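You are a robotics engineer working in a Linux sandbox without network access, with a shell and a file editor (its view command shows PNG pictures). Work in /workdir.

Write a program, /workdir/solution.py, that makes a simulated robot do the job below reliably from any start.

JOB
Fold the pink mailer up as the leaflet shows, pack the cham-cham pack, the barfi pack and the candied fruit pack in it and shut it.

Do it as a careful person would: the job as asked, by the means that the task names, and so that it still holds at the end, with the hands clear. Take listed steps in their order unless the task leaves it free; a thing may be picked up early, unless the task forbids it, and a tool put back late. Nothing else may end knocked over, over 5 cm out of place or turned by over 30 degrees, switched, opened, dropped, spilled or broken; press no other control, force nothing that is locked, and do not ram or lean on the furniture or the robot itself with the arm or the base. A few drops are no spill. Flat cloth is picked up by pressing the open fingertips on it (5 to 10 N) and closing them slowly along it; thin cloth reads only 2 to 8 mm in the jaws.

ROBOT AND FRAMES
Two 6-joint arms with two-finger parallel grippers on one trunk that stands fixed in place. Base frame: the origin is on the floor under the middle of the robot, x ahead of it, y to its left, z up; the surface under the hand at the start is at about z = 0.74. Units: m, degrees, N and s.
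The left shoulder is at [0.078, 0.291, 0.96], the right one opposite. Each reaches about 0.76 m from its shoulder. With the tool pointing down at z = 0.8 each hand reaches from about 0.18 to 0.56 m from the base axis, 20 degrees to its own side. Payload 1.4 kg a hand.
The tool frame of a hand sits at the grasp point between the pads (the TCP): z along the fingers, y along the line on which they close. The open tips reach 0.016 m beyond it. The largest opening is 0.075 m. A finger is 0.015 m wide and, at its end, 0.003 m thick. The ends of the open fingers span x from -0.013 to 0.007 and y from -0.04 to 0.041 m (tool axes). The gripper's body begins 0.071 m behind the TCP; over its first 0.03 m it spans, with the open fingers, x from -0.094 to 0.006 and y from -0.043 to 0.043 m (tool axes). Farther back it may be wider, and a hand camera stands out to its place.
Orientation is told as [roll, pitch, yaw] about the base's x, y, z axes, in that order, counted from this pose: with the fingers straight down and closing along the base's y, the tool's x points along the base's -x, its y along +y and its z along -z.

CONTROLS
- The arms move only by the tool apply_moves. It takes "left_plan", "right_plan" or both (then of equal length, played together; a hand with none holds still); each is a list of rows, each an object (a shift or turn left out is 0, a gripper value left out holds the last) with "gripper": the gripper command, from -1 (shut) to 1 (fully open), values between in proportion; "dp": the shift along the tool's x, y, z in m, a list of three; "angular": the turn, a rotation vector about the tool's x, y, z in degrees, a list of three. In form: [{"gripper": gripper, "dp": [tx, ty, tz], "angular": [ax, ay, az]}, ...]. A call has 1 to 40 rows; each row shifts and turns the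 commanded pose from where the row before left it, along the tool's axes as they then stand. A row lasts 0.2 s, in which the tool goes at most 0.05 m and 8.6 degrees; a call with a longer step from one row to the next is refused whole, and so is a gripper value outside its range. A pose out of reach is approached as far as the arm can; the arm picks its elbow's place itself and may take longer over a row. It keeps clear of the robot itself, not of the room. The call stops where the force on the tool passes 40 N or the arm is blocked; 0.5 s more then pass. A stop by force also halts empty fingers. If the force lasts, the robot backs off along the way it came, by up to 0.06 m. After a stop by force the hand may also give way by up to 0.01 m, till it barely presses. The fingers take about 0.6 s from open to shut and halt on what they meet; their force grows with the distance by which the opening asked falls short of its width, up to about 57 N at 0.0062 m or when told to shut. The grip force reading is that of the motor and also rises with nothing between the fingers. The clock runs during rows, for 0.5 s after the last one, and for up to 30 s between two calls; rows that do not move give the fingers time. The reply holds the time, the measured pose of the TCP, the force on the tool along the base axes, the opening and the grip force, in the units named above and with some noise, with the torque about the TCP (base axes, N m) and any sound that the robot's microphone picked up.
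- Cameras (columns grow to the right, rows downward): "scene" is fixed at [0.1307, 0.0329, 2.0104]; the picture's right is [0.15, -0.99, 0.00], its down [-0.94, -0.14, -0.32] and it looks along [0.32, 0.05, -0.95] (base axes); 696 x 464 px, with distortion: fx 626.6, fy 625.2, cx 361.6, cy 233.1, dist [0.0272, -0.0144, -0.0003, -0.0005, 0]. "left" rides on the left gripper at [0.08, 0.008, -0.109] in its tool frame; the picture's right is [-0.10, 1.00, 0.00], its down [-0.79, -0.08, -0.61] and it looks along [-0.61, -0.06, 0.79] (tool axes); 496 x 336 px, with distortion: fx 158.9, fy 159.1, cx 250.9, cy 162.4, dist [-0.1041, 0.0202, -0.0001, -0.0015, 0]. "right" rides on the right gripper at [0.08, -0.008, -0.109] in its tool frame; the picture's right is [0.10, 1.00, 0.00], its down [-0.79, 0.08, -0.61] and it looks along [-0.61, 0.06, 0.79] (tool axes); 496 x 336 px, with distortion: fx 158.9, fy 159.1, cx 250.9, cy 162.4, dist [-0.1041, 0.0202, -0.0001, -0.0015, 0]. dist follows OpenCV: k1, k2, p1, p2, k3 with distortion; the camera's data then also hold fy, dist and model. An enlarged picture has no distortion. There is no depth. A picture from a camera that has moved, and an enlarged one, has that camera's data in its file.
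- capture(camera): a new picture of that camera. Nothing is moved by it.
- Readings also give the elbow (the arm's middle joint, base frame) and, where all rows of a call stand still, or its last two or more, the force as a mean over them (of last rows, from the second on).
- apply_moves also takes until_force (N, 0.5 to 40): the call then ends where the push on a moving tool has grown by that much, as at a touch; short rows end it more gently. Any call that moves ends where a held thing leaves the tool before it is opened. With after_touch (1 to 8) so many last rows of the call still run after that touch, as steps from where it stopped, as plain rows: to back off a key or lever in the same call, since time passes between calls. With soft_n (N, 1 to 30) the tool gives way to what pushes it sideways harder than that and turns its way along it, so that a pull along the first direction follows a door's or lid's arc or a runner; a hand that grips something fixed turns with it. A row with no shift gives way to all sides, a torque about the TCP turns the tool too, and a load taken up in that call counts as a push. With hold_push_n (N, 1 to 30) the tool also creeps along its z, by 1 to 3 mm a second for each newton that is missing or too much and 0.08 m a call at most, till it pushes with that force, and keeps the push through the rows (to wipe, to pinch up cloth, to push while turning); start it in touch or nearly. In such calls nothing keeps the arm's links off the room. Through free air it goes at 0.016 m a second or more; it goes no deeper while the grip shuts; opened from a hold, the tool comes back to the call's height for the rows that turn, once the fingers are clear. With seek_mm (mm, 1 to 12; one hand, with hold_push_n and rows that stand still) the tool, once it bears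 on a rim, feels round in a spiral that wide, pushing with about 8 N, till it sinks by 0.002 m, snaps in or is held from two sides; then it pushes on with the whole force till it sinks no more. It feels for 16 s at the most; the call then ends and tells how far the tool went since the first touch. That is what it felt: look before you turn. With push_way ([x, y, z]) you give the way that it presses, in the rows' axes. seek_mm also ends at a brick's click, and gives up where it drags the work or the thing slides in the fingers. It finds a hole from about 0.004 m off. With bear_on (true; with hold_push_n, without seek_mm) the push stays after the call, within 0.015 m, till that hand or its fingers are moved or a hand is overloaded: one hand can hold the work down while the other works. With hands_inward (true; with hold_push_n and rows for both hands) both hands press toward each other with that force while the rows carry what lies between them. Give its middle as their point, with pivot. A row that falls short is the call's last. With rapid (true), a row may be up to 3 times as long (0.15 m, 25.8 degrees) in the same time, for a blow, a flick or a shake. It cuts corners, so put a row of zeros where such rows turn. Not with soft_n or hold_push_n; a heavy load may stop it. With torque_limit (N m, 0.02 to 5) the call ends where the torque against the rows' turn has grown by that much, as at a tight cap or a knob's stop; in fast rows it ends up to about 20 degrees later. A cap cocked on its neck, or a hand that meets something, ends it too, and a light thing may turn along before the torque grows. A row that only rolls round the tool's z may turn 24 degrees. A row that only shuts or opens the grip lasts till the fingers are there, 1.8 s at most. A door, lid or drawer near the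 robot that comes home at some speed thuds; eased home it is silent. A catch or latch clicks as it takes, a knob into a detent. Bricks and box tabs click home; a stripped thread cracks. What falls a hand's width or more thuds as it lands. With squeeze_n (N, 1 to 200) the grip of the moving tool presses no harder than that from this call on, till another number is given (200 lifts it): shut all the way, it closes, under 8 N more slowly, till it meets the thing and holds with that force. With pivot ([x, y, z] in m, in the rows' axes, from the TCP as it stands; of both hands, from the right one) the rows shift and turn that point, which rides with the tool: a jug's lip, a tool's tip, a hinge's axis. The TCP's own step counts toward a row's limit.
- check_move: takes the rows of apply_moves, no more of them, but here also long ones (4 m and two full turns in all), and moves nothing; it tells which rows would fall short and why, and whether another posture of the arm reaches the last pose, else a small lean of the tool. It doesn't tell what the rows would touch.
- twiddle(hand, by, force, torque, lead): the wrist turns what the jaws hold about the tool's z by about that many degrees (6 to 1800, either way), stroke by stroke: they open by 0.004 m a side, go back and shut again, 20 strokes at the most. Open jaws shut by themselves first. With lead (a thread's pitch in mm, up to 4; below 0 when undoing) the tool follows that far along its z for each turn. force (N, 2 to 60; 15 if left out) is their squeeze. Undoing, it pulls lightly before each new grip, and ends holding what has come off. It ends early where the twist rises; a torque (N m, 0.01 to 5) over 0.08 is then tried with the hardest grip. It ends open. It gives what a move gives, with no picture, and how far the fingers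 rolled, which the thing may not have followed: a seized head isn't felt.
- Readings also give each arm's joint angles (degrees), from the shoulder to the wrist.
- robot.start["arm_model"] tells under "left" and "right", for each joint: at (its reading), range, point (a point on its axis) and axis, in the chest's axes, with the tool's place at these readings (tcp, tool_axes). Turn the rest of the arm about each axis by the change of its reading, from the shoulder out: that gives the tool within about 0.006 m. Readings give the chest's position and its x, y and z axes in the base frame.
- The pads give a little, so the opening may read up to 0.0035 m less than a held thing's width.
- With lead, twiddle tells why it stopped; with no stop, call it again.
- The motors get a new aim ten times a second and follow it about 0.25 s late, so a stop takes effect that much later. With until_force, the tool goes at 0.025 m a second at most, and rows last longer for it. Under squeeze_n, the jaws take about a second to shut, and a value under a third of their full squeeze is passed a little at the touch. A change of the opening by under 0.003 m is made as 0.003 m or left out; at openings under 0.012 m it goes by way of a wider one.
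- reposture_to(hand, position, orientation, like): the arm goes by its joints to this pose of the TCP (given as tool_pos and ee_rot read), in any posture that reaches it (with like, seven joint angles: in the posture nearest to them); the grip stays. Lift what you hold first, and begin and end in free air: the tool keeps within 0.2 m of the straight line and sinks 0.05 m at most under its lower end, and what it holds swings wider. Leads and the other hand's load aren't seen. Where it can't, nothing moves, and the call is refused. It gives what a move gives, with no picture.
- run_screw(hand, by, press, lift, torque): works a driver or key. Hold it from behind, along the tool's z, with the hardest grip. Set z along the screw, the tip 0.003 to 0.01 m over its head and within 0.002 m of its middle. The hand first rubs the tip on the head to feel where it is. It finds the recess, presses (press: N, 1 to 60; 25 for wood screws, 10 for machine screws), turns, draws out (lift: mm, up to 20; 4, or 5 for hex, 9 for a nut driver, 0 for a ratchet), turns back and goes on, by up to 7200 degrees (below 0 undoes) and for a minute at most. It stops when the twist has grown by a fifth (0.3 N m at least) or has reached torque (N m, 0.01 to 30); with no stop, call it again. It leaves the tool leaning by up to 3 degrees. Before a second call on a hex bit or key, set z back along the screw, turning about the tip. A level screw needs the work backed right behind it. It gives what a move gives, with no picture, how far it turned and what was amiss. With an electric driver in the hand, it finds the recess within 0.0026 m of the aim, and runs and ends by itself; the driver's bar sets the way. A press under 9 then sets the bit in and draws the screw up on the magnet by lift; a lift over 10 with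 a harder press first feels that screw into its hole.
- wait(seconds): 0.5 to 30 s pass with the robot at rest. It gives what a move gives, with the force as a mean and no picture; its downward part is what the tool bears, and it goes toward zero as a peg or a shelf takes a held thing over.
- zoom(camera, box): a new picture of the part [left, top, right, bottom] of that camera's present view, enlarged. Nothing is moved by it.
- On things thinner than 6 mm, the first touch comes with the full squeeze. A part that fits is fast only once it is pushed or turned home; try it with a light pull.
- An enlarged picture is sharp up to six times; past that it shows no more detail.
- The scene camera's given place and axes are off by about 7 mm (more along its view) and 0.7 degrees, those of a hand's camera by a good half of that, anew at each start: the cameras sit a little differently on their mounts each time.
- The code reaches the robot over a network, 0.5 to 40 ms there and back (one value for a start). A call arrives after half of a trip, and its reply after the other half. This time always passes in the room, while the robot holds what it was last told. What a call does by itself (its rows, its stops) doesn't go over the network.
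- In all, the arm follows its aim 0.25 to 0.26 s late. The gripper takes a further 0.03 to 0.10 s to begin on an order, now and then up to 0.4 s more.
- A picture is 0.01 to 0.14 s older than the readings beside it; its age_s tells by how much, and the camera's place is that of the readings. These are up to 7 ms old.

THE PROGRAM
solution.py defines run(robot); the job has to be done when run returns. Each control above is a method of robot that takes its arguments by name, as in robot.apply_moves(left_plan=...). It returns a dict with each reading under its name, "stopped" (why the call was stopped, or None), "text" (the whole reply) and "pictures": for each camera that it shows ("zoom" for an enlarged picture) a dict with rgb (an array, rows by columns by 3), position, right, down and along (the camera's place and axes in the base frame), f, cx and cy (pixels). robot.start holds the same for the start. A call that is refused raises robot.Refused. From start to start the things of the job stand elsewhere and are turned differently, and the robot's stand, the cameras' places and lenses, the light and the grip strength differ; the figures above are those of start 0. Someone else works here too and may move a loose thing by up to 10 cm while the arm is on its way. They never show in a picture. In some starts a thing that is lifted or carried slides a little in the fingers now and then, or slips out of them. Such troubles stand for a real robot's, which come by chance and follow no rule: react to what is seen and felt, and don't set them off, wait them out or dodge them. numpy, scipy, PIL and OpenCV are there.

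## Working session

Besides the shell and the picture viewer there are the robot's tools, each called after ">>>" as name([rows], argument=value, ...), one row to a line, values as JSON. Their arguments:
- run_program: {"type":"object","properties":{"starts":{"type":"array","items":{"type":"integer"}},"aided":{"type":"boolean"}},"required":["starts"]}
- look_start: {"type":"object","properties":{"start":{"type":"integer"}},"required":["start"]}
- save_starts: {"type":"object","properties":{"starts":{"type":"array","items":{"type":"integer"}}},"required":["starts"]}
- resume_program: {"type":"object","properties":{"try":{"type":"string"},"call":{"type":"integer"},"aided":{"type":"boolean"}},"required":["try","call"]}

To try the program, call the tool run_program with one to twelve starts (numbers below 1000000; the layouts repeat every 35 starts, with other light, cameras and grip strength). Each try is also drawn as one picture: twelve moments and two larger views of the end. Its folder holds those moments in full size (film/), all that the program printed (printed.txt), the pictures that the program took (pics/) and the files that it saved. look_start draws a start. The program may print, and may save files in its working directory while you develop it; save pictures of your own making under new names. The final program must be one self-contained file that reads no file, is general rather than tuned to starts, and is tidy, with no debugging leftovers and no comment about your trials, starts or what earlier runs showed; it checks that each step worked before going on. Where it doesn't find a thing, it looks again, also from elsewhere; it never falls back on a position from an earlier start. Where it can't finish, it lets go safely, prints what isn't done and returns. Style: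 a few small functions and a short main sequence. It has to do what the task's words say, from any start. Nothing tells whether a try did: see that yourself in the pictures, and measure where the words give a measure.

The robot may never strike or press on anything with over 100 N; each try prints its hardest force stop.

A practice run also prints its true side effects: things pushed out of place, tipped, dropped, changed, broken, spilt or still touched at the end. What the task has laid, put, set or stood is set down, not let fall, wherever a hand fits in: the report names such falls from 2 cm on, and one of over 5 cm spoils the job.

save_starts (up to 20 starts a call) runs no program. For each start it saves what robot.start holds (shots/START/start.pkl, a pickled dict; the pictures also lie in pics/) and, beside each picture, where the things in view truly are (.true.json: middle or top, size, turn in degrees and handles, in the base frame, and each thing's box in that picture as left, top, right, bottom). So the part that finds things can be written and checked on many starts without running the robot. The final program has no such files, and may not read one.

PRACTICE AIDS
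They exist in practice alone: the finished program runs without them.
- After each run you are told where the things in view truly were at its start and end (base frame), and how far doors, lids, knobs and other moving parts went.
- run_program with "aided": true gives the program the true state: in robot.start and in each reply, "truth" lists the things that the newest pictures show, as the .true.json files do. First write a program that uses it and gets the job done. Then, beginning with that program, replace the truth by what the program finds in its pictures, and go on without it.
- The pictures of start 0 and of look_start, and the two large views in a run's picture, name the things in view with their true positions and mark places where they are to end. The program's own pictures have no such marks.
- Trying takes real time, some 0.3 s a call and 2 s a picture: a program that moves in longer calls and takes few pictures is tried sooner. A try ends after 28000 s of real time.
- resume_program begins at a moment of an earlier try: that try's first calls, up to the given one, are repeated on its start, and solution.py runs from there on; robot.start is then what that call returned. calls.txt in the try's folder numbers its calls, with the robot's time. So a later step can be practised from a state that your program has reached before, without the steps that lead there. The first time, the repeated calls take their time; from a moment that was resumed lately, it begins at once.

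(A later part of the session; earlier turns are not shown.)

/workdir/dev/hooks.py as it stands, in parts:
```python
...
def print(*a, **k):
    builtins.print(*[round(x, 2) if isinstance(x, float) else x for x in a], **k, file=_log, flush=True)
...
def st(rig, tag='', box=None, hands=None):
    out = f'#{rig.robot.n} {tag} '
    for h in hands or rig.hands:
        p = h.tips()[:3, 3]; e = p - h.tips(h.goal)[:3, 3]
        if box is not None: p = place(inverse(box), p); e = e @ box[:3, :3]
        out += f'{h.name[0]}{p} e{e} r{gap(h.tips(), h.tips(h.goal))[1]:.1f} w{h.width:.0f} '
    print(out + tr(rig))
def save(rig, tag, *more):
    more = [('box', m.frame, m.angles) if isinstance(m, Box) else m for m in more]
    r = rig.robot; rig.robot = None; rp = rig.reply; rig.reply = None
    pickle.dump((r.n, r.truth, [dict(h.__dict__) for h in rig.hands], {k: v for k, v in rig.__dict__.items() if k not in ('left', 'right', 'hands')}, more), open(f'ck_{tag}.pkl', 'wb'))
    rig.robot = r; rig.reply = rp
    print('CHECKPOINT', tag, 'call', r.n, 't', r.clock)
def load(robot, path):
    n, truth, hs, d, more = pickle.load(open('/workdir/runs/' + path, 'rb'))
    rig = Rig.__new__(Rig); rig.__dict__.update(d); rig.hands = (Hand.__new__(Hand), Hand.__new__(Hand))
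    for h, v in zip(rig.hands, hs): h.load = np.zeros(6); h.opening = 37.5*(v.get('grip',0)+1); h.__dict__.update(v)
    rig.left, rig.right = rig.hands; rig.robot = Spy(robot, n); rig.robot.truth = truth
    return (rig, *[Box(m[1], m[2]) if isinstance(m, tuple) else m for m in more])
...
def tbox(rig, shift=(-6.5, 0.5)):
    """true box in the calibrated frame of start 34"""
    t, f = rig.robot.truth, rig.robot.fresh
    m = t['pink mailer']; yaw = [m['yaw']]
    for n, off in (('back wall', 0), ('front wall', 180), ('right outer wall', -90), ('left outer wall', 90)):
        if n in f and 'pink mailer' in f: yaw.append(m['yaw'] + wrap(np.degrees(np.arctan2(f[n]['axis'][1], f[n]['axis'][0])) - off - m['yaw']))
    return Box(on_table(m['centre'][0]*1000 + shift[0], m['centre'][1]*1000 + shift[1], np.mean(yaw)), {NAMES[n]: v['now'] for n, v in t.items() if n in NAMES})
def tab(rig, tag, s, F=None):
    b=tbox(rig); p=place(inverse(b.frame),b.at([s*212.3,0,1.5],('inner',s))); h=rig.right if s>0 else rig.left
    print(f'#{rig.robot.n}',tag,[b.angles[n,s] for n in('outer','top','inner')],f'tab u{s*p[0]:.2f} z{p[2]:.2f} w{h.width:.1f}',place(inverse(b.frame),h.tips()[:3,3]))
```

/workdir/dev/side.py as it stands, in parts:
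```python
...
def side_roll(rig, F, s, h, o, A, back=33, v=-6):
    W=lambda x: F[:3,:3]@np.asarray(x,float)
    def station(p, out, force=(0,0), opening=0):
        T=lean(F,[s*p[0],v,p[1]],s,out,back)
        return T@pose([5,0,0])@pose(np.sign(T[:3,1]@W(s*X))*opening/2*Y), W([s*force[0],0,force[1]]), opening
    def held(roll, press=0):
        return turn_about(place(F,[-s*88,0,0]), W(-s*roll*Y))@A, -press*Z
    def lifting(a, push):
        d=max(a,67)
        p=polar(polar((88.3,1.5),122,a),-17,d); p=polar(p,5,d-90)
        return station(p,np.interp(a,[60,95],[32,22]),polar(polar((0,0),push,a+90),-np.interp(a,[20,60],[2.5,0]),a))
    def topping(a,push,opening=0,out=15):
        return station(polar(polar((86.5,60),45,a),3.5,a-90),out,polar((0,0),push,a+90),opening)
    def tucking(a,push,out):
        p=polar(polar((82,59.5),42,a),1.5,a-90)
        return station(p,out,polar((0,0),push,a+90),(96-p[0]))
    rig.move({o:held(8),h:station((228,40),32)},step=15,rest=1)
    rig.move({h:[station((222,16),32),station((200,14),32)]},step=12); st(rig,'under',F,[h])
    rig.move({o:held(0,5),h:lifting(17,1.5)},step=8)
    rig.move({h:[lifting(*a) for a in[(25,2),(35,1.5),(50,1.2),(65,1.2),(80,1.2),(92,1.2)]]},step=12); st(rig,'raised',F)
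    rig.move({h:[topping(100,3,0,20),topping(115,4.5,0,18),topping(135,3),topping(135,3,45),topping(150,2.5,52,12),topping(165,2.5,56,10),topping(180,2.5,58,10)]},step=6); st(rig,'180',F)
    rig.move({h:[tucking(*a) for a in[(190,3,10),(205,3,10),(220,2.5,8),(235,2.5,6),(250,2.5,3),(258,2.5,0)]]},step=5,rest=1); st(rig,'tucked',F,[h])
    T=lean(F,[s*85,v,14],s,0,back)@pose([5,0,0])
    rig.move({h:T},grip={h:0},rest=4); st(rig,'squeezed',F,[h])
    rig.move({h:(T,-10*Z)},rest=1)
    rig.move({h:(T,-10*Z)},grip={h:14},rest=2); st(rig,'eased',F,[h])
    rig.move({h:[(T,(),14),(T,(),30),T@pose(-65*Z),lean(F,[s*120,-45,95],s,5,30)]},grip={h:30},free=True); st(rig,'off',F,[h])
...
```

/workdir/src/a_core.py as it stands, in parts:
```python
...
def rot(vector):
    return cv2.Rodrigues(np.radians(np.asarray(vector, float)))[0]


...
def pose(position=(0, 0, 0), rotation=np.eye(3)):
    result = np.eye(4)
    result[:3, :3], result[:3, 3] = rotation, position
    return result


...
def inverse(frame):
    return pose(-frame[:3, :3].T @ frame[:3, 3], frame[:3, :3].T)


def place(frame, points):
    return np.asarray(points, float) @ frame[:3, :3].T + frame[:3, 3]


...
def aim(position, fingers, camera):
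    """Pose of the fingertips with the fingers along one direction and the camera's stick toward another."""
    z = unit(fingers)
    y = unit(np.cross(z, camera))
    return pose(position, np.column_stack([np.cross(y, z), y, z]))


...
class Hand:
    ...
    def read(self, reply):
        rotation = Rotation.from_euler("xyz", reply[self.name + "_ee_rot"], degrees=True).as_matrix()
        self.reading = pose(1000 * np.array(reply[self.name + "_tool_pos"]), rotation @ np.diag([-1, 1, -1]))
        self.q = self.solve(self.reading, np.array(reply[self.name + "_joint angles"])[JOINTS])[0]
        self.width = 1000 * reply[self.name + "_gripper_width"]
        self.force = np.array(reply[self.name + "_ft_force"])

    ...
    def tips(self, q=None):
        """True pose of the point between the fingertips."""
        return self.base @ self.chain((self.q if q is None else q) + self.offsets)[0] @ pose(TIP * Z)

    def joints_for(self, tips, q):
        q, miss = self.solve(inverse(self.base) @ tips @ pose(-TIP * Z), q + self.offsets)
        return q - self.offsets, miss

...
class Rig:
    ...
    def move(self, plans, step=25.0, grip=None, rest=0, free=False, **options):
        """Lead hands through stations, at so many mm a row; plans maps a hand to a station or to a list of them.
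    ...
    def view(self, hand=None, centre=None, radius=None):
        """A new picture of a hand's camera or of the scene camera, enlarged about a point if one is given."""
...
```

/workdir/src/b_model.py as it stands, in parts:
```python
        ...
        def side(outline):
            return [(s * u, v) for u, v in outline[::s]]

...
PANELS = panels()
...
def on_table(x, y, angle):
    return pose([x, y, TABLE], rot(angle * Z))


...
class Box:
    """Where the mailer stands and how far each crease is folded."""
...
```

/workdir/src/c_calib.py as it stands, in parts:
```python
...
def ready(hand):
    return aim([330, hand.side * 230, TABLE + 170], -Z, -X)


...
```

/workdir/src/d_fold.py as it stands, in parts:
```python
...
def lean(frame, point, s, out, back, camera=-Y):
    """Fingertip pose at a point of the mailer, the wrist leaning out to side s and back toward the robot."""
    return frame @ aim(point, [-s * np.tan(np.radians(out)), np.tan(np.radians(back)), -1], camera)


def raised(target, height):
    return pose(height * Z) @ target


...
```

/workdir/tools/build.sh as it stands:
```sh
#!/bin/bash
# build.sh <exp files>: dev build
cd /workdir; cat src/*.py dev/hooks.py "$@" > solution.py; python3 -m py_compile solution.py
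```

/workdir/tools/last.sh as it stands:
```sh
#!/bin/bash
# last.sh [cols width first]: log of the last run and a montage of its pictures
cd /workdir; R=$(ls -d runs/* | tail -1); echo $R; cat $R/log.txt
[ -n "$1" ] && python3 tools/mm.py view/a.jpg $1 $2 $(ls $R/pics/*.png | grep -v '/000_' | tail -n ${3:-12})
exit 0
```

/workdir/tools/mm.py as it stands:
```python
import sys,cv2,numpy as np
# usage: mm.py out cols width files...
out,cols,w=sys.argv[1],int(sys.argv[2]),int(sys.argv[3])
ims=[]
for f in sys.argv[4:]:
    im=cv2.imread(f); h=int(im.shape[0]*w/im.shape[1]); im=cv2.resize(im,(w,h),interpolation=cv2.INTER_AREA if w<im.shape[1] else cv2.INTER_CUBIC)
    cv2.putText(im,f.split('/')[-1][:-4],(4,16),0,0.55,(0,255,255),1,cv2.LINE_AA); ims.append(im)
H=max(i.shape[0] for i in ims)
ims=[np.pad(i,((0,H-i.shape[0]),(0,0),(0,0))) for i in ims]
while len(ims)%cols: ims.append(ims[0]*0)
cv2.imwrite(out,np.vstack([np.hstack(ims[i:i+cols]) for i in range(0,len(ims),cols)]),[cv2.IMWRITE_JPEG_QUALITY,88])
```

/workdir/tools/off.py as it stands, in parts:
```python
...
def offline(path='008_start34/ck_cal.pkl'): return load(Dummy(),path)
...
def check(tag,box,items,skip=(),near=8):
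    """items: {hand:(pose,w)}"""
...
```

```bash
cd /workdir
cat > dev/e30.py <<'E'
def exp(robot):
    rig,F=load(robot,'039_start34/ck_tucked.pkl'); L,R=rig.hands; h,o,s,v,back=R,L,1,-6,33
    W=lambda x: F[:3,:3]@np.asarray(x,float)
    T=lambda z,u=85: lean(F,[s*u,v,z],s,0,back)@pose([5,0,0])
    rig.robot.wait(seconds=5); tab(rig,'start',s)
    for k in range(2):
        rig.move({h:T(22)},grip={h:15},rest=2); tab(rig,'15',s)
        rig.move({h:T(22)},grip={h:0},rest=4); tab(rig,'shut',s)
        rig.move({h:(T(22),-6*Z)},rest=1); tab(rig,'down',s)
        rig.move({h:(T(22),-6*Z)},grip={h:7},rest=2); tab(rig,'7',s)
        rig.move({h:(T(22),-6*Z)},grip={h:10.2},rest=2); tab(rig,'10.2',s)
        rig.move({h:(T(14),-4*Z)},step=3,rest=1); tab(rig,'stroke',s)
        rig.move({h:T(14)},grip={h:28},rest=2); tab(rig,'28',s)
        rig.move({h:T(14)},grip={h:0},rest=6,squeeze_n=2); tab(rig,'feel',s)
        rig.move({h:T(14)},grip={h:20},rest=1,squeeze_n=200); tab(rig,'20',s)
    P=lean(F,[s*82,v,62],s,0,back)@pose([-5,0,0])
    rig.move({h:[T(14),T(14)@pose(-70*Z)]},free=True); tab(rig,'off',s)
    rig.move({h:raised(P,12)},grip={h:0},rest=2,free=True)
    for f in (3,8,12,16):
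        rig.move({h:(P,-f*Z)},step=6,rest=1); tab(rig,f'press {f}',s)
    rig.move({h:[P,raised(P,20)]},step=10); tab(rig,'up',s); st(rig,'up',F)
    save(rig,'side1',F)
E
tools/build.sh dev/e30.py
```

```text
(no output)
```

>>> resume_program(try="039_start34", call=153, aided=true)

```text
start 34: the program ran to its end; ended at 349 s after 26 calls; force stops 0; side effects: sweet box left front ear is still touched; sweet box left back ear is still touched; picture: runs/045_start34/film.png
truly, at the start (base frame, m): pink mailer middle [0.412, -0.018, 0.741], turned -97.0 degrees; cham-cham pack middle [0.368, -0.308, 0.752], turned -166.0 degrees; pink mailer inside top [0.416, -0.018, 0.743], turned -97.0 degrees; barfi pack middle [0.47, 0.261, 0.75], turned 16.0 degrees; candied fruit pack middle [0.538, -0.327, 0.75], turned 36.0 degrees; pink mailer left front ear middle [0.347, 0.099, 0.741], turned to -0.0 degrees (shut 90.0, open 0.0); pink mailer front wall middle [0.333, -0.007, 0.741], turned to 0.0 degrees (shut 90.0, open 0.0); pink mailer left outer wall middle [0.427, 0.099, 0.741], turned to -0.0 degrees (shut 90.0, open 0.0); pink mailer left wall top middle [0.431, 0.131, 0.741], turned to -0.0 degrees (shut 90.0, open 0.0); pink mailer left inner wall middle [0.435, 0.162, 0.741], turned to -0.0 degrees (shut 90.0, open 0.0); pink mailer right front ear middle [0.321, -0.114, 0.741], turned to -0.0 degrees (shut 90.0, open 0.0); pink mailer left back ear middle [0.504, 0.079, 0.741], turned to 0.0 degrees (shut 90.0, open 0.0); pink mailer right inner wall middle [0.39, -0.197, 0.741], turned to -0.0 degrees (shut 90.0, open 0.0); pink mailer right wall top middle [0.394, -0.166, 0.741], turned to -0.0 degrees (shut 90.0,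 open 0.0); pink mailer right outer wall middle [0.398, -0.134, 0.741], turned to -0.0 degrees (shut 90.0, open 0.0); pink mailer back wall middle [0.492, -0.028, 0.741], turned to -0.0 degrees (shut 90.0, open 0.0)
truly, at the end (base frame, m): pink mailer middle [0.389, 0.005, 0.742], turned -89.0 degrees; cham-cham pack middle [0.368, -0.308, 0.752], turned -166.0 degrees; pink mailer inside top [0.393, 0.005, 0.743], turned -89.0 degrees; barfi pack middle [0.47, 0.261, 0.75], turned 16.0 degrees; candied fruit pack middle [0.538, -0.327, 0.75], turned 36.0 degrees; pink mailer left back ear middle [0.417, 0.09, 0.769], turned to 89.3 degrees (shut 90.0, open 0.0); pink mailer left front ear middle [0.356, 0.089, 0.771], turned to 89.1 degrees (shut 90.0, open 0.0); pink mailer right wall top middle [0.39, -0.081, 0.799], turned to 92.2 degrees (shut 90.0, open 0.0); pink mailer left outer wall middle [0.387, 0.122, 0.742], turned to 0.8 degrees (shut 90.0, open 0.0); pink mailer right inner wall middle [0.39, -0.077, 0.771], turned to 87.1 degrees (shut 90.0, open 0.0); pink mailer right outer wall middle [0.39, -0.084, 0.771], turned to 89.5 degrees (shut 90.0, open 0.0); pink mailer right front ear middle [0.358, -0.081, 0.771], turned to 89.4 degrees (shut 90.0, open 0.0); pink mailer left wall top middle [0.386, 0.155, 0.743], turned to 0.7 degrees (shut 90.0, open 0.0); pink mailer right lid wing middle [0.443, -0.093, 0.85], turned to 0.6 degrees (shut 90.0, open 0.0); pink mailer right back ear middle [0.42, -0.08, 0.769], turned to 89.4 degrees (shut 90.0, open 0.0); pink mailer left inner wall middle [0.386, 0.186, 0.743], turned to 0.1 degrees (shut 90.0, open 0.0)
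truly, parts that move: pink mailer left front ear turns from 90 (shut) to 0 (open) degrees: -0 at the start, -14.2 to 154.8 on the way, 89.1 at the end; pink mailer front wall turns from 90 (shut) to 0 (open) degrees: 0 at the start, 0 to 141.6 on the way, 83.8 at the end; pink mailer left outer wall turns from 90 (shut) to 0 (open) degrees: -0 at the start, -0 to 6.1 on the way, 0.8 at the end; pink mailer left wall top turns from 90 (shut) to 0 (open) degrees: -0 at the start, -0 to 0.7 on the way, 0.7 at the end; pink mailer left inner wall turns from 90 (shut) to 0 (open) degrees: -0 at the start, -0 to 0.1 on the way, 0.1 at the end; pink mailer right front ear turns from 90 (shut) to 0 (open) degrees: -0 at the start, -14.2 to 154.1 on the way, 89.4 at the end; pink mailer left back ear turns from 90 (shut) to 0 (open) degrees: 0 at the start, 0 to 160.2 on the way, 89.3 at the end; pink mailer right inner wall turns from 90 (shut) to 0 (open) degrees: -0 at the start, -0 to 111.9 on the way, 87.1 at the end
```

```bash
cd /workdir; tools/last.sh
```

```text
runs/045_start34
#154 start [88.9, 90.7, 72.8] tab u64.75 z3.30 w23.8 [ 82.3 -12.6  16.6]
  STOP 155 stopped in row 3 (right hand): the held thing left the tool; the commanded pose is now the measured one
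#155 15 [89.6, 71.5, 102.9] tab u76.09 z3.02 w14.3 [ 84.9 -13.   17.6]
#156 shut [90.3, 68.1, 111.9] tab u81.98 z3.00 w8.8 [ 89.  -11.5  18. ]
#157 down [90.3, 68.1, 111.9] tab u81.98 z3.00 w8.8 [ 88.3 -12.9  16.7]
#158 7 [90.3, 68.1, 111.9] tab u81.98 z3.00 w8.8 [ 88.3 -13.   16.7]
#159 10.2 [89.8, 74.1, 106.1] tab u81.97 z2.39 w9.9 [ 88.6 -17.6  13.5]
#160 stroke [89.7, 76.5, 103.5] tab u81.69 z2.12 w9.9 [ 88.  -16.8   8.1]
#161 28 [89.7, 76.5, 102.6] tab u80.76 z2.13 w27.7 [ 93.  -15.3   9.1]
#162 feel [89.8, 77.2, 102.7] tab u81.57 z2.03 w9.9 [ 87.8 -10.    9.1]
#163 20 [89.6, 77.2, 101.9] tab u80.74 z2.07 w19.8 [ 89.3 -10.    9.3]
#164 15 [89.6, 77.2, 101.9] tab u80.74 z2.07 w15.0 [86.4 -7.2 19.5]
#165 shut [90.3, 77.7, 102.6] tab u81.96 z1.92 w8.6 [88.2 -7.4 19.6]
#166 down [90.3, 77.7, 102.6] tab u81.96 z1.92 w8.6 [87.8 -8.8 18.7]
#167 7 [90.3, 77.8, 102.5] tab u81.96 z1.90 w9.0 [87.7 -8.9 18.8]
#168 10.2 [89.7, 78.1, 102.0] tab u81.75 z1.94 w10.1 [ 87.6 -17.9  15. ]
#169 stroke [89.7, 79.0, 101.0] tab u81.63 z1.83 w10.1 [ 87.3 -18.4   8.3]
#170 28 [89.6, 78.8, 100.3] tab u80.70 z1.88 w28.2 [ 89.4 -11.6  11.4]
  TEXT 171 heard: click
#171 feel [90.2, 79.6, 100.8] tab u82.02 z1.71 w8.8 [87.2 -9.8 10.5]
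#172 20 [89.6, 79.1, 100.0] tab u80.70 z1.85 w19.8 [87.1 -9.9 10.5]
#173 off [89.6, 79.1, 100.0] tab u80.70 z1.85 w19.8 [ 81.6 -46.   74.2]
#175 press 3 [89.7, 81.4, 97.9] tab u80.85 z1.56 w0.0 [83.6 -5.9 64.4]
#176 press 8 [89.6, 91.0, 88.3] tab u80.77 z0.44 w0.0 [83.2 -7.6 62.3]
#177 press 12 [89.6, 91.3, 88.0] tab u80.77 z0.40 w0.0 [82.9 -8.5 61.7]
#178 press 16 [89.6, 92.1, 87.2] tab u80.77 z0.31 w0.0 [ 83.2 -10.5  60.7]
#179 up [89.5, 92.2, 87.1] tab u80.77 z0.31 w0.0 [81.7 -1.7 83.3]
#179 up l[-85.8   6.9  16. ] e[ 0.8 -0.1  0.1] r0.2 w2 r[81.7 -1.1 83.3] e[-0.3  0.7 -1.4] r0.8 w0 [389 5 742 y-89 t0] lbe89 lfe89 lo1 lt1 rbe89 rfe89 ri87 ro90 rt92
CHECKPOINT side1 call 179 t 348.6
real 125.39 cpu 0.82
```

```bash
cd /workdir
python3 - <<'E'
s=open('dev/side.py').read()
a=s.index("    T=lean(F,[s*85,v,14]")
s=s[:a]+'''    T=lambda z: lean(F,[s*86,v,z],s,0,back)@pose([5,0,0])
    rig.move({h:T(22)},rest=1)
    for k in range(3):
        rig.move({h:T(22)},grip={h:0},rest=4); tab(rig,'shut',s)
        rig.move({h:(T(22),-6*Z)},grip={h:7},rest=1)
        rig.move({h:(T(22),-6*Z)},grip={h:10.2},rest=2); tab(rig,'10.2',s)
        rig.move({h:[(T(14),-4*Z),T(14)]},step=3); tab(rig,'stroke',s)
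        rig.move({h:T(14)},grip={h:28},rest=2)
        rig.move({h:T(14)},grip={h:0},rest=6,squeeze_n=2); tab(rig,'feel',s); w=h.width
        rig.move({h:T(14)},grip={h:22},rest=1,squeeze_n=200)
        if w<12: break
    P=lean(F,[s*82,v,62],s,0,back)@pose([-5,0,0])
    rig.move({h:[T(14),T(14)@pose(-70*Z)]},free=True)
    rig.move({h:raised(P,12)},grip={h:0},rest=2,free=True)
    rig.move({h:[P,(P,-12*Z)]},step=6,rest=2); tab(rig,'pressed',s)
    rig.move({h:[P,raised(P,20)]},step=10); st(rig,'up',F)
'''
open('dev/side.py','w').write(s)
E
cat > dev/e31.py <<'E'
def exp(robot):
    rig,F=load(robot,'045_start34/ck_side1.pkl'); L,R=rig.hands
    A=L.tips(L.goal)
    rig.move({L:A},grip={L:30},rest=2); rig.move({L:[A@pose(-55*Z),lean(F,[-200,-8,90],-1,30,33)]},free=True); st(rig,'Loff',F)
    F=tbox(rig).frame
    A=lean(F,[85,10,18],1,0,42)
    rig.move({R:A@pose(-72*Z)},grip={R:36},rest=1,free=True); rig.move({R:A},step=12); rig.move({R:A},grip={R:0},rest=3); st(rig,'gripA',F)
    side_roll(rig,F,-1,L,R,A)
    rig.move({R:A},grip={R:30},rest=2); rig.move({R:[A@pose(-72*Z),ready(R)],L:[L.tips(L.goal)@pose(-20*Z),ready(L)]},free=True); st(rig,'done',F)
    rig.view(R); rig.view(L); rig.view(None,place(F,[0,30,40]),200)
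    save(rig,'sides',tbox(rig))
E
tools/build.sh dev/side.py dev/e31.py
```

```text
(no output)
```

>>> resume_program(try="045_start34", call=179, aided=true)

```text
start 34: the program ran to its end; ended at 396 s after 28 calls; force stops 0; side effects: none; picture: runs/046_start34/film.png
truly, at the start (base frame, m): pink mailer middle [0.412, -0.018, 0.741], turned -97.0 degrees; cham-cham pack middle [0.368, -0.308, 0.752], turned -166.0 degrees; pink mailer inside top [0.416, -0.018, 0.743], turned -97.0 degrees; barfi pack middle [0.47, 0.261, 0.75], turned 16.0 degrees; candied fruit pack middle [0.538, -0.327, 0.75], turned 36.0 degrees; pink mailer left front ear middle [0.347, 0.099, 0.741], turned to -0.0 degrees (shut 90.0, open 0.0); pink mailer front wall middle [0.333, -0.007, 0.741], turned to 0.0 degrees (shut 90.0, open 0.0); pink mailer left outer wall middle [0.427, 0.099, 0.741], turned to -0.0 degrees (shut 90.0, open 0.0); pink mailer left wall top middle [0.431, 0.131, 0.741], turned to -0.0 degrees (shut 90.0, open 0.0); pink mailer left inner wall middle [0.435, 0.162, 0.741], turned to -0.0 degrees (shut 90.0, open 0.0); pink mailer right front ear middle [0.321, -0.114, 0.741], turned to -0.0 degrees (shut 90.0, open 0.0); pink mailer left back ear middle [0.504, 0.079, 0.741], turned to 0.0 degrees (shut 90.0, open 0.0); pink mailer right inner wall middle [0.39, -0.197, 0.741], turned to -0.0 degrees (shut 90.0, open 0.0); pink mailer right wall top middle [0.394, -0.166, 0.741], turned to -0.0 degrees (shut 90.0, open 0.0); pink mailer right outer wall middle [0.398, -0.134, 0.741], turned to -0.0 degrees (shut 90.0, open 0.0); pink mailer back wall middle [0.492, -0.028, 0.741], turned to -0.0 degrees (shut 90.0,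 open 0.0)
truly, at the end (base frame, m): pink mailer middle [0.39, 0.005, 0.741], turned -89.0 degrees; cham-cham pack middle [0.368, -0.308, 0.752], turned -166.0 degrees; pink mailer inside top [0.394, 0.005, 0.743], turned -89.0 degrees; barfi pack middle [0.47, 0.261, 0.75], turned 16.0 degrees; candied fruit pack middle [0.538, -0.327, 0.75], turned 36.0 degrees; pink mailer left lid wing middle [0.44, 0.104, 0.85], turned to 1.0 degrees (shut 90.0, open 0.0); pink mailer right lid wing middle [0.444, -0.092, 0.85], turned to 0.6 degrees (shut 90.0, open 0.0); pink mailer left wall top middle [0.388, 0.09, 0.799], turned to 93.0 degrees (shut 90.0, open 0.0); pink mailer right wall top middle [0.391, -0.08, 0.8], turned to 90.3 degrees (shut 90.0, open 0.0); pink mailer left front ear middle [0.358, 0.089, 0.769], turned to 89.4 degrees (shut 90.0, open 0.0); pink mailer left outer wall middle [0.388, 0.093, 0.771], turned to 89.5 degrees (shut 90.0, open 0.0); pink mailer left inner wall middle [0.388, 0.086, 0.771], turned to 86.3 degrees (shut 90.0, open 0.0); pink mailer right outer wall middle [0.392, -0.084, 0.771], turned to 89.5 degrees (shut 90.0, open 0.0); pink mailer right inner wall middle [0.391, -0.076, 0.771], turned to 88.9 degrees (shut 90.0, open 0.0); pink mailer tuck flap middle [0.443, 0.006, 0.925], turned to -0.0 degrees (shut 90.0, open 0.0); steel leg sleeve middle [0.372, -0.427, 0.773], turned -90.0 degrees
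truly, parts that move: pink mailer left front ear turns from 90 (shut) to 0 (open) degrees: -0 at the start, -0 to 90.1 on the way, 89.4 at the end; pink mailer front wall turns from 90 (shut) to 0 (open) degrees: 0 at the start, 0 to 89.1 on the way, 89.1 at the end; pink mailer left outer wall turns from 90 (shut) to 0 (open) degrees: -0 at the start, -0 to 90.3 on the way, 89.5 at the end; pink mailer left wall top turns from 90 (shut) to 0 (open) degrees: -0 at the start, -0 to 98.1 on the way, 93 at the end; pink mailer left inner wall turns from 90 (shut) to 0 (open) degrees: -0 at the start, -0 to 110.7 on the way, 86.3 at the end; pink mailer right front ear turns from 90 (shut) to 0 (open) degrees: -0 at the start, -0 to 90 on the way, 89.4 at the end; pink mailer left back ear turns from 90 (shut) to 0 (open) degrees: 0 at the start, 0 to 90.1 on the way, 89.4 at the end; pink mailer right inner wall turns from 90 (shut) to 0 (open) degrees: -0 at the start, -0 to 111.9 on the way, 88.9 at the end
```

```bash
cd /workdir; tools/last.sh 3 600 3
```

```text
runs/046_start34
#181 Loff l[-201.3   -5.7   90.6] e[-1.3  2.3  0.6] r0.1 w30 r[81.5 -0.8 83.6] e[-0.5  1.  -1.1] r0.7 w0 [389 5 741 y-89 t0] B89 F88 lw1 lo1 lt1 rfe89 ri87 ro90 rt92
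#184 gripA l[-201.6   -0.6   90.5] e[-1.5  2.5  0.5] r0.1 w30 r[86.3  8.5 15.4] e[ 1.3 -1.5 -2.6] r0.5 w9 [389 7 742 y-89 t0] B89 F88 lw1 lt1 rfe90 ri89 ro90 rt92
#186 under l[-201.8  -12.1    9.5] e[-3.1 -1.7 -2.5] r1.0 w0 [390 5 752 y-89 t7] B89 F88 lfe89 lt1 rfe89 ri89 ro90 rt92
#188 raised l[-83.  -11.6 104.8] e[ 5.7 -1.3  0.5] r0.9 w0 r[87.4  6.8 14.4] e[ 2.4 -3.2 -3.6] r0.9 w9 [390 4 742 y-89 t0] B89 F88 lbe89 lfe89 li6 lw1 lo90 lt7 rfe90 ri89 ro90 rt92
#189 180 l[-66.5 -15.9  52.1] e[ 3.1 -5.7 -3.7] r0.9 w59 r[87.4  6.9 14.4] e[ 2.4 -3.1 -3.6] r0.9 w9 [390 4 742 y-89 t0] B89 F88 lbe90 lfe90 li11 lw1 lo88 lt91 rfe90 ri89 ro90 rt92
#190 tucked l[-80.1 -14.7  17. ] e[ 3.8 -4.5  1. ] r1.0 w26 [390 5 741 y-89 t0] B89 F88 lbe89 lfe89 li62 lo89 lt98 rfe90 ri89 ro90 rt92
#192 shut [90.2, 69.4, 110.7] tab u82.03 z2.87 w8.4 [-86.9 -14.   19.5]
#194 10.2 [90.2, 69.8, 108.2] tab u79.85 z2.85 w10.8 [-85.9 -16.7  17.4]
#195 stroke [90.3, 69.7, 108.6] tab u80.16 z2.84 w10.8 [-85.8 -15.3  15.5]
#197 feel [90.3, 74.4, 105.1] tab u81.23 z2.29 w9.9 [-85.7 -11.7  12.2]
  TEXT 201 heard: click
#201 pressed [89.5, 92.6, 86.7] tab u80.77 z0.26 w0.0 [-82.   -7.   60.7]
#202 up l[-80.7  -3.   84.7] e[ 1.3 -1.2 -0. ] r0.5 w0 r[86.2  7.  14.1] e[ 1.2 -3.  -3.9] r0.8 w9 [390 5 741 y-89 t0] B89 F88 lbe89 lfe89 li86 lw1 lo90 lt93 rfe90 ri89 ro90 rt92
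#204 done l[-226.   -50.2  169.8] e[-0.5 -2.1 -0.2] r0.5 w0 r[234.4 -56.6 168.6] e[-0.1  0.5 -1.4] r0.4 w30 [390 5 741 y-89 t0] lbe89 lfe89 li86 lw1 lo90 lt93 rfe89 ri89 ro90 rt90
CHECKPOINT sides call 207 t 395.4
real 116.39 cpu 0.83
```

View /workdir/view/a.jpg

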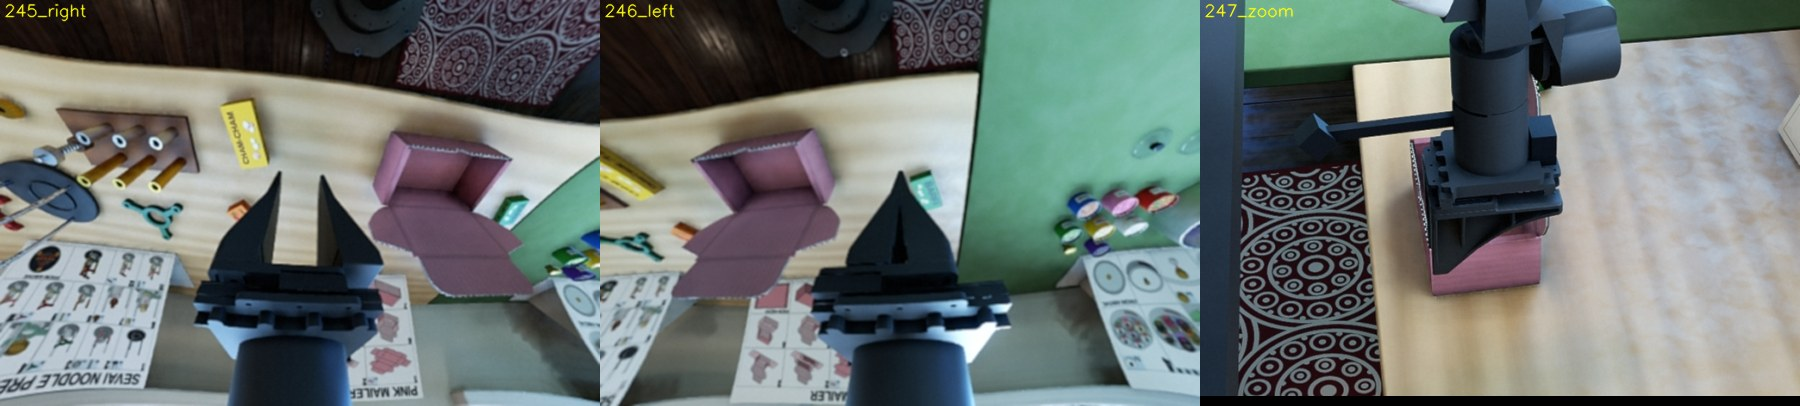

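```bash
cd /workdir; ls runs/046_start34/pics | tail -5; ls start0/pics; ls view | head -40
```

```text
245_right.png
246_left.json
246_left.png
247_zoom.json
247_zoom.png
000_left.json
000_left.png
000_right.json
000_right.png
000_scene.json
000_scene.png
a.jpg
b.jpg
cal.pkl
f20.jpg
f34.jpg
f8.jpg
m0.jpg
m12.jpg
m24.jpg
rect.png
```

```bash
cd /workdir; python3 - <<'E'
import json,glob,pickle,numpy as np
for s in (0,34):
    d=json.load(open(glob.glob(f'shots/{s}/pics/*scene*.true.json')[0]))
    d=d if isinstance(d,list) else d.get('things',d)
    for t in d:
        if 'pack' in t['name'] or 'inside' in t['name'] or t['name']=='pink mailer': print(s,{k:v for k,v in t.items() if k!='box'})
print()
for s in range(35):
    T={}
    for f in glob.glob(f'shots/{s}/pics/*.true.json'):
        d=json.load(open(f)); d=d if isinstance(d,list) else d.get('things',d)
        for t in d: T[t['name']]=t
    o=f'{s:2d}'
    for n in ('pink mailer','cham-cham pack','barfi pack','candied fruit pack'):
        t=T.get(n); o+=f"  {n[:4]} "+(f"{t['centre'][0]*1000:4.0f} {t['centre'][1]*1000:5.0f} {t['yaw']:5.0f}" if t else '   -     -     -')
    print(o)
E
```

```text
0 {'name': 'pink mailer', 'centre': [0.466, 0.049, 0.741], 'size': [0.176, 0.103, 0.003], 'yaw': 37.0, 'tilt': 0, 'foot_top_z': [0.74, 0.743]}
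0 {'name': 'cham-cham pack', 'centre': [0.556, -0.168, 0.752], 'size': [0.1, 0.045, 0.024], 'yaw': 93.0, 'tilt': 0, 'foot_top_z': [0.74, 0.764]}
0 {'name': 'pink mailer inside', 'top': [0.464, 0.052, 0.743], 'size': [0.132, 0.076], 'yaw': 37.0}
0 {'name': 'barfi pack', 'centre': [0.458, 0.37, 0.75], 'size': [0.075, 0.04, 0.02], 'yaw': -36.0, 'tilt': 0, 'foot_top_z': [0.74, 0.76]}
0 {'name': 'candied fruit pack', 'centre': [0.713, 0.017, 0.75], 'size': [0.055, 0.04, 0.02], 'yaw': -84.0, 'tilt': 0, 'foot_top_z': [0.74, 0.76]}
34 {'name': 'pink mailer', 'centre': [0.412, -0.018, 0.741], 'size': [0.176, 0.103, 0.003], 'yaw': -97.0, 'tilt': 0, 'foot_top_z': [0.74, 0.743]}
34 {'name': 'cham-cham pack', 'centre': [0.368, -0.308, 0.752], 'size': [0.1, 0.045, 0.024], 'yaw': -166.0, 'tilt': 0, 'foot_top_z': [0.74, 0.764]}
34 {'name': 'pink mailer inside', 'top': [0.416, -0.018, 0.743], 'size': [0.132, 0.076], 'yaw': -97.0}
34 {'name': 'barfi pack', 'centre': [0.47, 0.261, 0.75], 'size': [0.075, 0.04, 0.02], 'yaw': 16.0, 'tilt': 0, 'foot_top_z': [0.74, 0.76]}
34 {'name': 'candied fruit pack', 'centre': [0.538, -0.327, 0.75], 'size': [0.055, 0.04, 0.02], 'yaw': 36.0, 'tilt': 0, 'foot_top_z': [0.74, 0.76]}

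 0  pink  466    49    37  cham  556  -168    93  barf  458   370   -36  cand  713    17   -84
 1  pink  416    39   130  cham  424  -270   -25  barf  391   291  -166  cand  472  -183   164
 2  pink  372    53   -72  cham  293  -192   -70  barf  355   402  -179  cand  560  -109  -150
 3  pink  412   -28   165  cham  324  -349  -160  barf  337   260    59  cand  549  -364    98
 4  pink  413   -38   -68  cham  364  -327    31  barf  533   194    72  cand  507  -348    49
 5  pink  369    21   -51  cham  406  -297  -169  barf  303   250  -108  cand  604  -270   -76
 6  pink  404    12   -19  cham  400  -165    75  barf  414   311  -127  cand  603  -171   109
 7  pink  303  -181   -62  cham  280  -388    30  barf  349   210    77  cand  522  -270   -12
 8  pink  393    37   -99  cham  387  -262  -119  barf  347   296    15  cand  492  -250  -125
 9  pink  311    17   -95  cham  348  -258  -106  barf  443   320   -22  cand  458  -296   144
10  pink  372    64   -31  cham  639  -111  -177  barf  320   310    58  cand  416  -185   -87
11  pink  293    -1  -103  cham  256  -298   -78  barf  338   273   150  cand  515  -169   149
12  pink  488  -122    18  cham  504  -290   154  barf  345   262    79  cand  636  -359    51
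13  pink  423    55  -125  cham  435  -224    95  barf  468   427  -160  cand  665  -216     4
14  pink  353   -29  -119  cham  534  -403    40  barf  514   119   -97  cand  532  -289    51
15  pink  332    29   -91  cham  276  -361   178  barf  478   180   -11  cand  392  -288   170
16  pink  450    61   -96  cham  597  -257   171  barf  478   408    24  cand  415  -243    76
17  pink  362    -3   -67  cham  399  -304  -172  barf  297   319    78  cand  529  -223    13
18  pink  440   -31   -71  cham  493  -274   -10  barf  422   214   179  cand  451  -352   160
19  pink  476    55   -90  cham  571  -272    71  barf  612   261  -177  cand  652  -146    18
20  pink  378   -52   -81  cham  566  -274   -46  barf  313   268  -152  cand  433  -327    -6
21  pink  431   -67   -34  cham  359  -327   -58  barf  429   283   -28  cand  682  -204    81
22  pink  406   -29   -66  cham  472  -317   -83  barf  420   261   -99  cand  394  -246    13
23  pink  450   -16   -95  cham  445  -319   170  barf  511   223   -37  cand  589  -284    78
24  pink  416    73   -63  cham  354  -204  -174  barf  386   373  -148  cand  519  -200   -63
25  pink  411     9   -35  cham  383  -252   140  barf  393   290   166  cand  633  -203   176
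26  pink  427    51  -114  cham  306  -306   -13  barf  304   294     7  cand  445  -208   -97
27  pink  518    27    71  cham  423  -301    31  barf  430   266    34  cand  730  -209  -157
28  pink  334   119   -89  cham  278  -136   107  barf  305   382  -145  cand  468  -174   145
29  pink  465    40    55  cham  664  -225   119  barf  551   389  -155  cand  495  -209    36
30  pink  394    64  -109  cham  582  -192    62  barf  462   340    22  cand  446  -171    67
31  pink  444   133   -84  cham  395  -177   145  barf  357   395    11  cand  612   -38    61
32  pink  354    92  -123  cham  287  -172   105  barf  260   274  -130  cand  430  -271    99
33  pink  346    85  -101  cham  343  -217   -90  barf  448   362    27  cand  637  -118     2
34  pink  412   -18   -97  cham  368  -308  -166  barf  470   261    16  cand  538  -327    36
```

```bash
cd /workdir
cat > /tmp/o1.py <<'E'
exec(open('/workdir/tools/off.py').read())
rig,b=offline('046_start34/ck_sides.pkl'); L,R=rig.hands
b=Box(on_table(385,0,-90),{n:90. for n in PANELS if n not in('floor','lid','flap',('wing',1),('wing',-1))}); F=b.frame; W=b.way
for back in (6,10,14):
  for pitch in (10,25,38):
    for v,z,w,u in ((4,10,50,0),(0,10,50,0),(4,33,46,35),(-5,75,46,0)):
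        T=F@pose([u,v,z],rot(back*X))@aim([0,0,0],-Z-np.tan(np.radians(pitch))*X,X)
        check(f'b{back} p{pitch} v{v} z{z}',b,{R:(T,w)},near=9)
E
python3 /tmp/o1.py
```

```text
b6 p10 v4 z10: r[46, 47, 87, 33, 87, -48] front:finger4 lid:carriage2 flap:wrist3 (wing, -1):carriage2
b6 p10 v0 z10: r[46, 47, 88, 32, 87, -48] front:finger0 lid:carriage0 flap:wrist4 (wing, -1):carriage0
b6 p10 v4 z33: r[43, 40, 95, 33, 87, -51] lid:carriage0 flap:wrist4
b6 p10 v-5 z75: r[47, 39, 85, 43, 87, -47] lid:carriage3 flap:carriage5
b6 p25 v4 z10: r[41, 40, 103, 15, 75, -51] front:finger1 back:finger8 lid:carriage0 flap:wrist2
b6 p25 v0 z10: r[41, 40, 104, 14, 75, -51] front:finger0 lid:carriage0 flap:wrist0
b6 p25 v4 z33: r[37, 34, 108, 17, 74, -55] lid:carriage0 flap:wrist9 (wing, 1):carriage5
b6 p25 v-5 z75: r[42, 31, 101, 26, 75, -50] lid:carriage2 flap:carriage5
b6 p38 v4 z10: r[36, 38, 113, 0, 63, -52] front:finger0 back:finger4 lid:carriage0 flap:wrist4
b6 p38 v0 z10: r[37, 37, 114, -1, 64, -52] front:finger0 back:carriage6 lid:carriage0 flap:wrist0
b6 p38 v4 z33: r[32, 31, 117, 4, 61, -57] lid:carriage0 flap:carriage0 (wing, 1):carriage3
b6 p38 v-5 z75: r[37, 27, 112, 11, 64, -52] lid:carriage2 flap:carriage5
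b10 p10 v4 z10: r[47, 45, 92, 28, 90, -48] front:finger0 lid:carriage0 flap:wrist1 (wing, -1):carriage0
b10 p10 v0 z10: r[48, 45, 93, 27, 91, -47] front:finger0 lid:carriage1 flap:wrist5 (wing, -1):carriage4
b10 p10 v4 z33: r[44, 38, 99, 28, 90, -51] lid:carriage0 flap:wrist8
b10 p10 v-5 z75: r[48, 37, 90, 38, 91, -47] lid:carriage8
b10 p25 v4 z10: r[42, 39, 107, 9, 78, -51] front:finger0 lid:carriage0 flap:wrist7
b10 p25 v0 z10: r[43, 38, 108, 9, 78, -51] front:finger0 lid:carriage0 flap:wrist8
b10 p25 v4 z33: r[38, 32, 112, 12, 76, -55] lid:carriage0 (wing, 1):carriage4
b10 p25 v-5 z75: r[43, 29, 105, 21, 78, -50] lid:carriage7
b10 p38 v4 z10: r[37, 36, 117, -6, 66, -53] front:finger0 back:finger8 lid:carriage0 flap:wrist2
b10 p38 v0 z10: r[38, 36, 118, -7, 66, -52] front:finger0 lid:carriage0 flap:wrist3
b10 p38 v4 z33: r[33, 30, 121, -2, 64, -57] front:finger8 lid:carriage0 flap:carriage9 (wing, 1):carriage0 (top, 1):finger8 (inner, 1):finger8
b10 p38 v-5 z75: r[38, 25, 116, 6, 66, -52] lid:carriage6
b14 p10 v4 z10: r[48, 44, 96, 22, 94, -47] front:finger0 lid:carriage3 (wing, -1):carriage7
b14 p10 v0 z10: r[49, 43, 97, 22, 94, -47] front:finger0 lid:carriage7
b14 p10 v4 z33: r[45, 36, 103, 23, 93, -50] lid:carriage5
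b14 p10 v-5 z75: r[49, 35, 94, 33, 94, -46]
b14 p25 v4 z10: r[43, 37, 111, 4, 81, -51] front:finger0 lid:carriage1
b14 p25 v0 z10: r[44, 37, 112, 3, 81, -51] front:finger0 lid:carriage5
b14 p25 v4 z33: r[39, 30, 116, 6, 79, -55] front:finger8 lid:carriage3 (wing, 1):carriage7
b14 p25 v-5 z75: r[44, 27, 109, 16, 81, -50]
b14 p38 v4 z10: r[39, 35, 120, -12, 69, -53] floor:finger8 front:finger0 lid:carriage0
b14 p38 v0 z10: r[39, 35, 121, -12, 69, -53] floor:finger8 front:finger0 lid:carriage3
b14 p38 v4 z33: r[34, 28, 125, -7, 66, -57] front:finger4 lid:carriage3 (wing, 1):carriage1 (top, 1):finger6 (inner, 1):finger6
b14 p38 v-5 z75: r[39, 24, 120, 1, 69, -52]
```

```bash
cd /workdir; cat > dev/pack.py <<'E'
PACKS={'cham-cham pack':((100,45,24),(5,10,3),20),'barfi pack':((75,40,20),(-24,10,27),15),'candied fruit pack':((40,55,20),(41,7,27),17)}
def tpack(rig,name):
    t=rig.robot.truth[name]
    return on_table(t['centre'][0]*1000-6.5,t['centre'][1]*1000+.5,t['yaw']+(90 if 'cand' in name else 0))
def grasp_for(hand,frame,height):
    best=None
    for pitch in (12,22,32):
        for turn in (0,180):
            local=pose(rotation=rot(turn*Z))@aim([0,0,height-11],-Z-np.tan(np.radians(pitch))*X,X)
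            q,miss=hand.joints_for(frame@local,hand.joints_for(ready(hand),hand.zero)[0])
            if miss<1 and q[2]>25 and abs(q[5])<110: return frame@local,pitch
def pack(rig,F,name):
    size,spot,tilt=PACKS[name]; P=tpack(rig,name); h=rig.left if P[1,3]>F[1,3] else rig.right; s=-h.side
    G,pitch=grasp_for(h,P,size[2])
    rig.move({h:[raised(ready(h),-40),raised(G,70)]},grip={h:75},step=35,rest=1,free=True)
    rig.move({h:G},step=15,rest=1); rig.move({h:G},grip={h:0},rest=8,squeeze_n=7); st(rig,'gripped',None,[h])
    local=aim([0,0,size[2]-11],-Z-np.tan(np.radians(pitch))*s*X,s*X)
    D=F@pose(np.add(spot,[0,0,size[1]/2*np.sin(np.radians(tilt))]),rot(tilt*X))@local
    up=D@pose(); above=pose((80-spot[2])*(F[:3,:3]@[0,-np.tan(np.radians(tilt)),1]))@D
    rig.move({h:[raised(G,90),pose(F[:3,:3]@[s*130,-25,20])@above,above]},step=30,rest=1,free=True); st(rig,'above',F,[h])
    rig.move({h:D},step=10,rest=2); st(rig,'down',F,[h]); rig.view(h)
    rig.move({h:D},grip={h:size[1]+7},rest=3,squeeze_n=200)
    rig.move({h:[above,pose(F[:3,:3]@[s*130,-25,20])@above,ready(h)]},step=25,free=True); st(rig,'out',F,[h])
    rig.view(h); t=rig.robot.truth[name]; b=tbox(rig)
    print(name,place(inverse(b.frame),np.array(t['centre'])*1000+[-6.5,.5,0]),t['yaw'],t['tilt'])
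    return b.frame
E
cat > dev/e32.py <<'E'
def exp(robot):
    rig,b=load(robot,'046_start34/ck_sides.pkl'); L,R=rig.hands
    F=b.frame
    for n,(x,y,yaw) in {'cham-cham pack':(368,-308,-166),'barfi pack':(470,261,16),'candied fruit pack':(538,-327,36)}.items():
        rig.robot.truth[n]={'centre':[x/1000,y/1000,.75],'yaw':yaw,'tilt':0}
    for n in PACKS: F=pack(rig,F,n)
    save(rig,'packed',tbox(rig))
E
tools/build.sh dev/pack.py dev/e32.py
```

```text
(no output)
```

>>> resume_program(try="046_start34", call=207, aided=true)

```text
start 34: the program ran to its end; ended at 464 s after 27 calls; force stops 0; side effects: none; picture: runs/047_start34/film.png
truly, at the start (base frame, m): pink mailer middle [0.412, -0.018, 0.741], turned -97.0 degrees; cham-cham pack middle [0.368, -0.308, 0.752], turned -166.0 degrees; pink mailer inside top [0.416, -0.018, 0.743], turned -97.0 degrees; barfi pack middle [0.47, 0.261, 0.75], turned 16.0 degrees; candied fruit pack middle [0.538, -0.327, 0.75], turned 36.0 degrees; pink mailer left front ear middle [0.347, 0.099, 0.741], turned to -0.0 degrees (shut 90.0, open 0.0); pink mailer front wall middle [0.333, -0.007, 0.741], turned to 0.0 degrees (shut 90.0, open 0.0); pink mailer left outer wall middle [0.427, 0.099, 0.741], turned to -0.0 degrees (shut 90.0, open 0.0); pink mailer left wall top middle [0.431, 0.131, 0.741], turned to -0.0 degrees (shut 90.0, open 0.0); pink mailer left inner wall middle [0.435, 0.162, 0.741], turned to -0.0 degrees (shut 90.0, open 0.0); pink mailer right front ear middle [0.321, -0.114, 0.741], turned to -0.0 degrees (shut 90.0, open 0.0); pink mailer left back ear middle [0.504, 0.079, 0.741], turned to 0.0 degrees (shut 90.0, open 0.0); pink mailer right inner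 wall middle [0.39, -0.197, 0.741], turned to -0.0 degrees (shut 90.0, open 0.0); pink mailer right wall top middle [0.394, -0.166, 0.741], turned to -0.0 degrees (shut 90.0, open 0.0); pink mailer right outer wall middle [0.398, -0.134, 0.741], turned to -0.0 degrees (shut 90.0, open 0.0); pink mailer back wall middle [0.492, -0.028, 0.741], turned to -0.0 degrees (shut 90.0, open 0.0)
truly, at the end (base frame, m): pink mailer middle [0.386, 0.007, 0.741], turned -90.0 degrees; cham-cham pack middle [0.403, 0.007, 0.755], turned -88.0 degrees; pink mailer inside top [0.39, 0.007, 0.743], turned -90.0 degrees; barfi pack middle [0.39, 0.027, 0.777], turned -89.0 degrees; candied fruit pack middle [0.383, -0.032, 0.786], turned -177.0 degrees; pink mailer left lid wing middle [0.437, 0.105, 0.85], turned to 1.0 degrees (shut 90.0, open 0.0); pink mailer right lid wing middle [0.439, -0.091, 0.85], turned to 0.6 degrees (shut 90.0, open 0.0); pink mailer left wall top middle [0.385, 0.092, 0.799], turned to 93.0 degrees (shut 90.0, open 0.0); pink mailer right wall top middle [0.387, -0.079, 0.8], turned to 90.3 degrees (shut 90.0, open 0.0); pink mailer left front ear middle [0.356, 0.091, 0.769], turned to 89.4 degrees (shut 90.0, open 0.0); pink mailer left outer wall middle [0.385, 0.095, 0.771], turned to 89.5 degrees (shut 90.0, open 0.0); pink mailer left inner wall middle [0.385, 0.088, 0.771], turned to 86.3 degrees (shut 90.0, open 0.0); pink mailer right outer wall middle [0.387, -0.082, 0.771], turned to 89.5 degrees (shut 90.0, open 0.0); pink mailer right inner wall middle [0.387, -0.075, 0.771], turned to 89.0 degrees (shut 90.0, open 0.0); pink mailer tuck flap middle [0.439, 0.007, 0.925], turned to -0.0 degrees (shut 90.0, open 0.0); steel leg sleeve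 middle [0.372, -0.427, 0.773], turned -90.0 degrees
truly, parts that move: pink mailer left front ear turns from 90 (shut) to 0 (open) degrees: -0 at the start, -0 to 90.1 on the way, 89.4 at the end; pink mailer front wall turns from 90 (shut) to 0 (open) degrees: 0 at the start, 0 to 89.2 on the way, 89.2 at the end; pink mailer left outer wall turns from 90 (shut) to 0 (open) degrees: -0 at the start, -0 to 90.3 on the way, 89.5 at the end; pink mailer left wall top turns from 90 (shut) to 0 (open) degrees: -0 at the start, -0 to 98.1 on the way, 93 at the end; pink mailer left inner wall turns from 90 (shut) to 0 (open) degrees: -0 at the start, -0 to 110.7 on the way, 86.3 at the end; pink mailer right front ear turns from 90 (shut) to 0 (open) degrees: -0 at the start, -0 to 89.8 on the way, 89.4 at the end; pink mailer left back ear turns from 90 (shut) to 0 (open) degrees: 0 at the start, 0 to 90.1 on the way, 89.4 at the end; pink mailer right inner wall turns from 90 (shut) to 0 (open) degrees: -0 at the start, -0 to 89.1 on the way, 89 at the end
```

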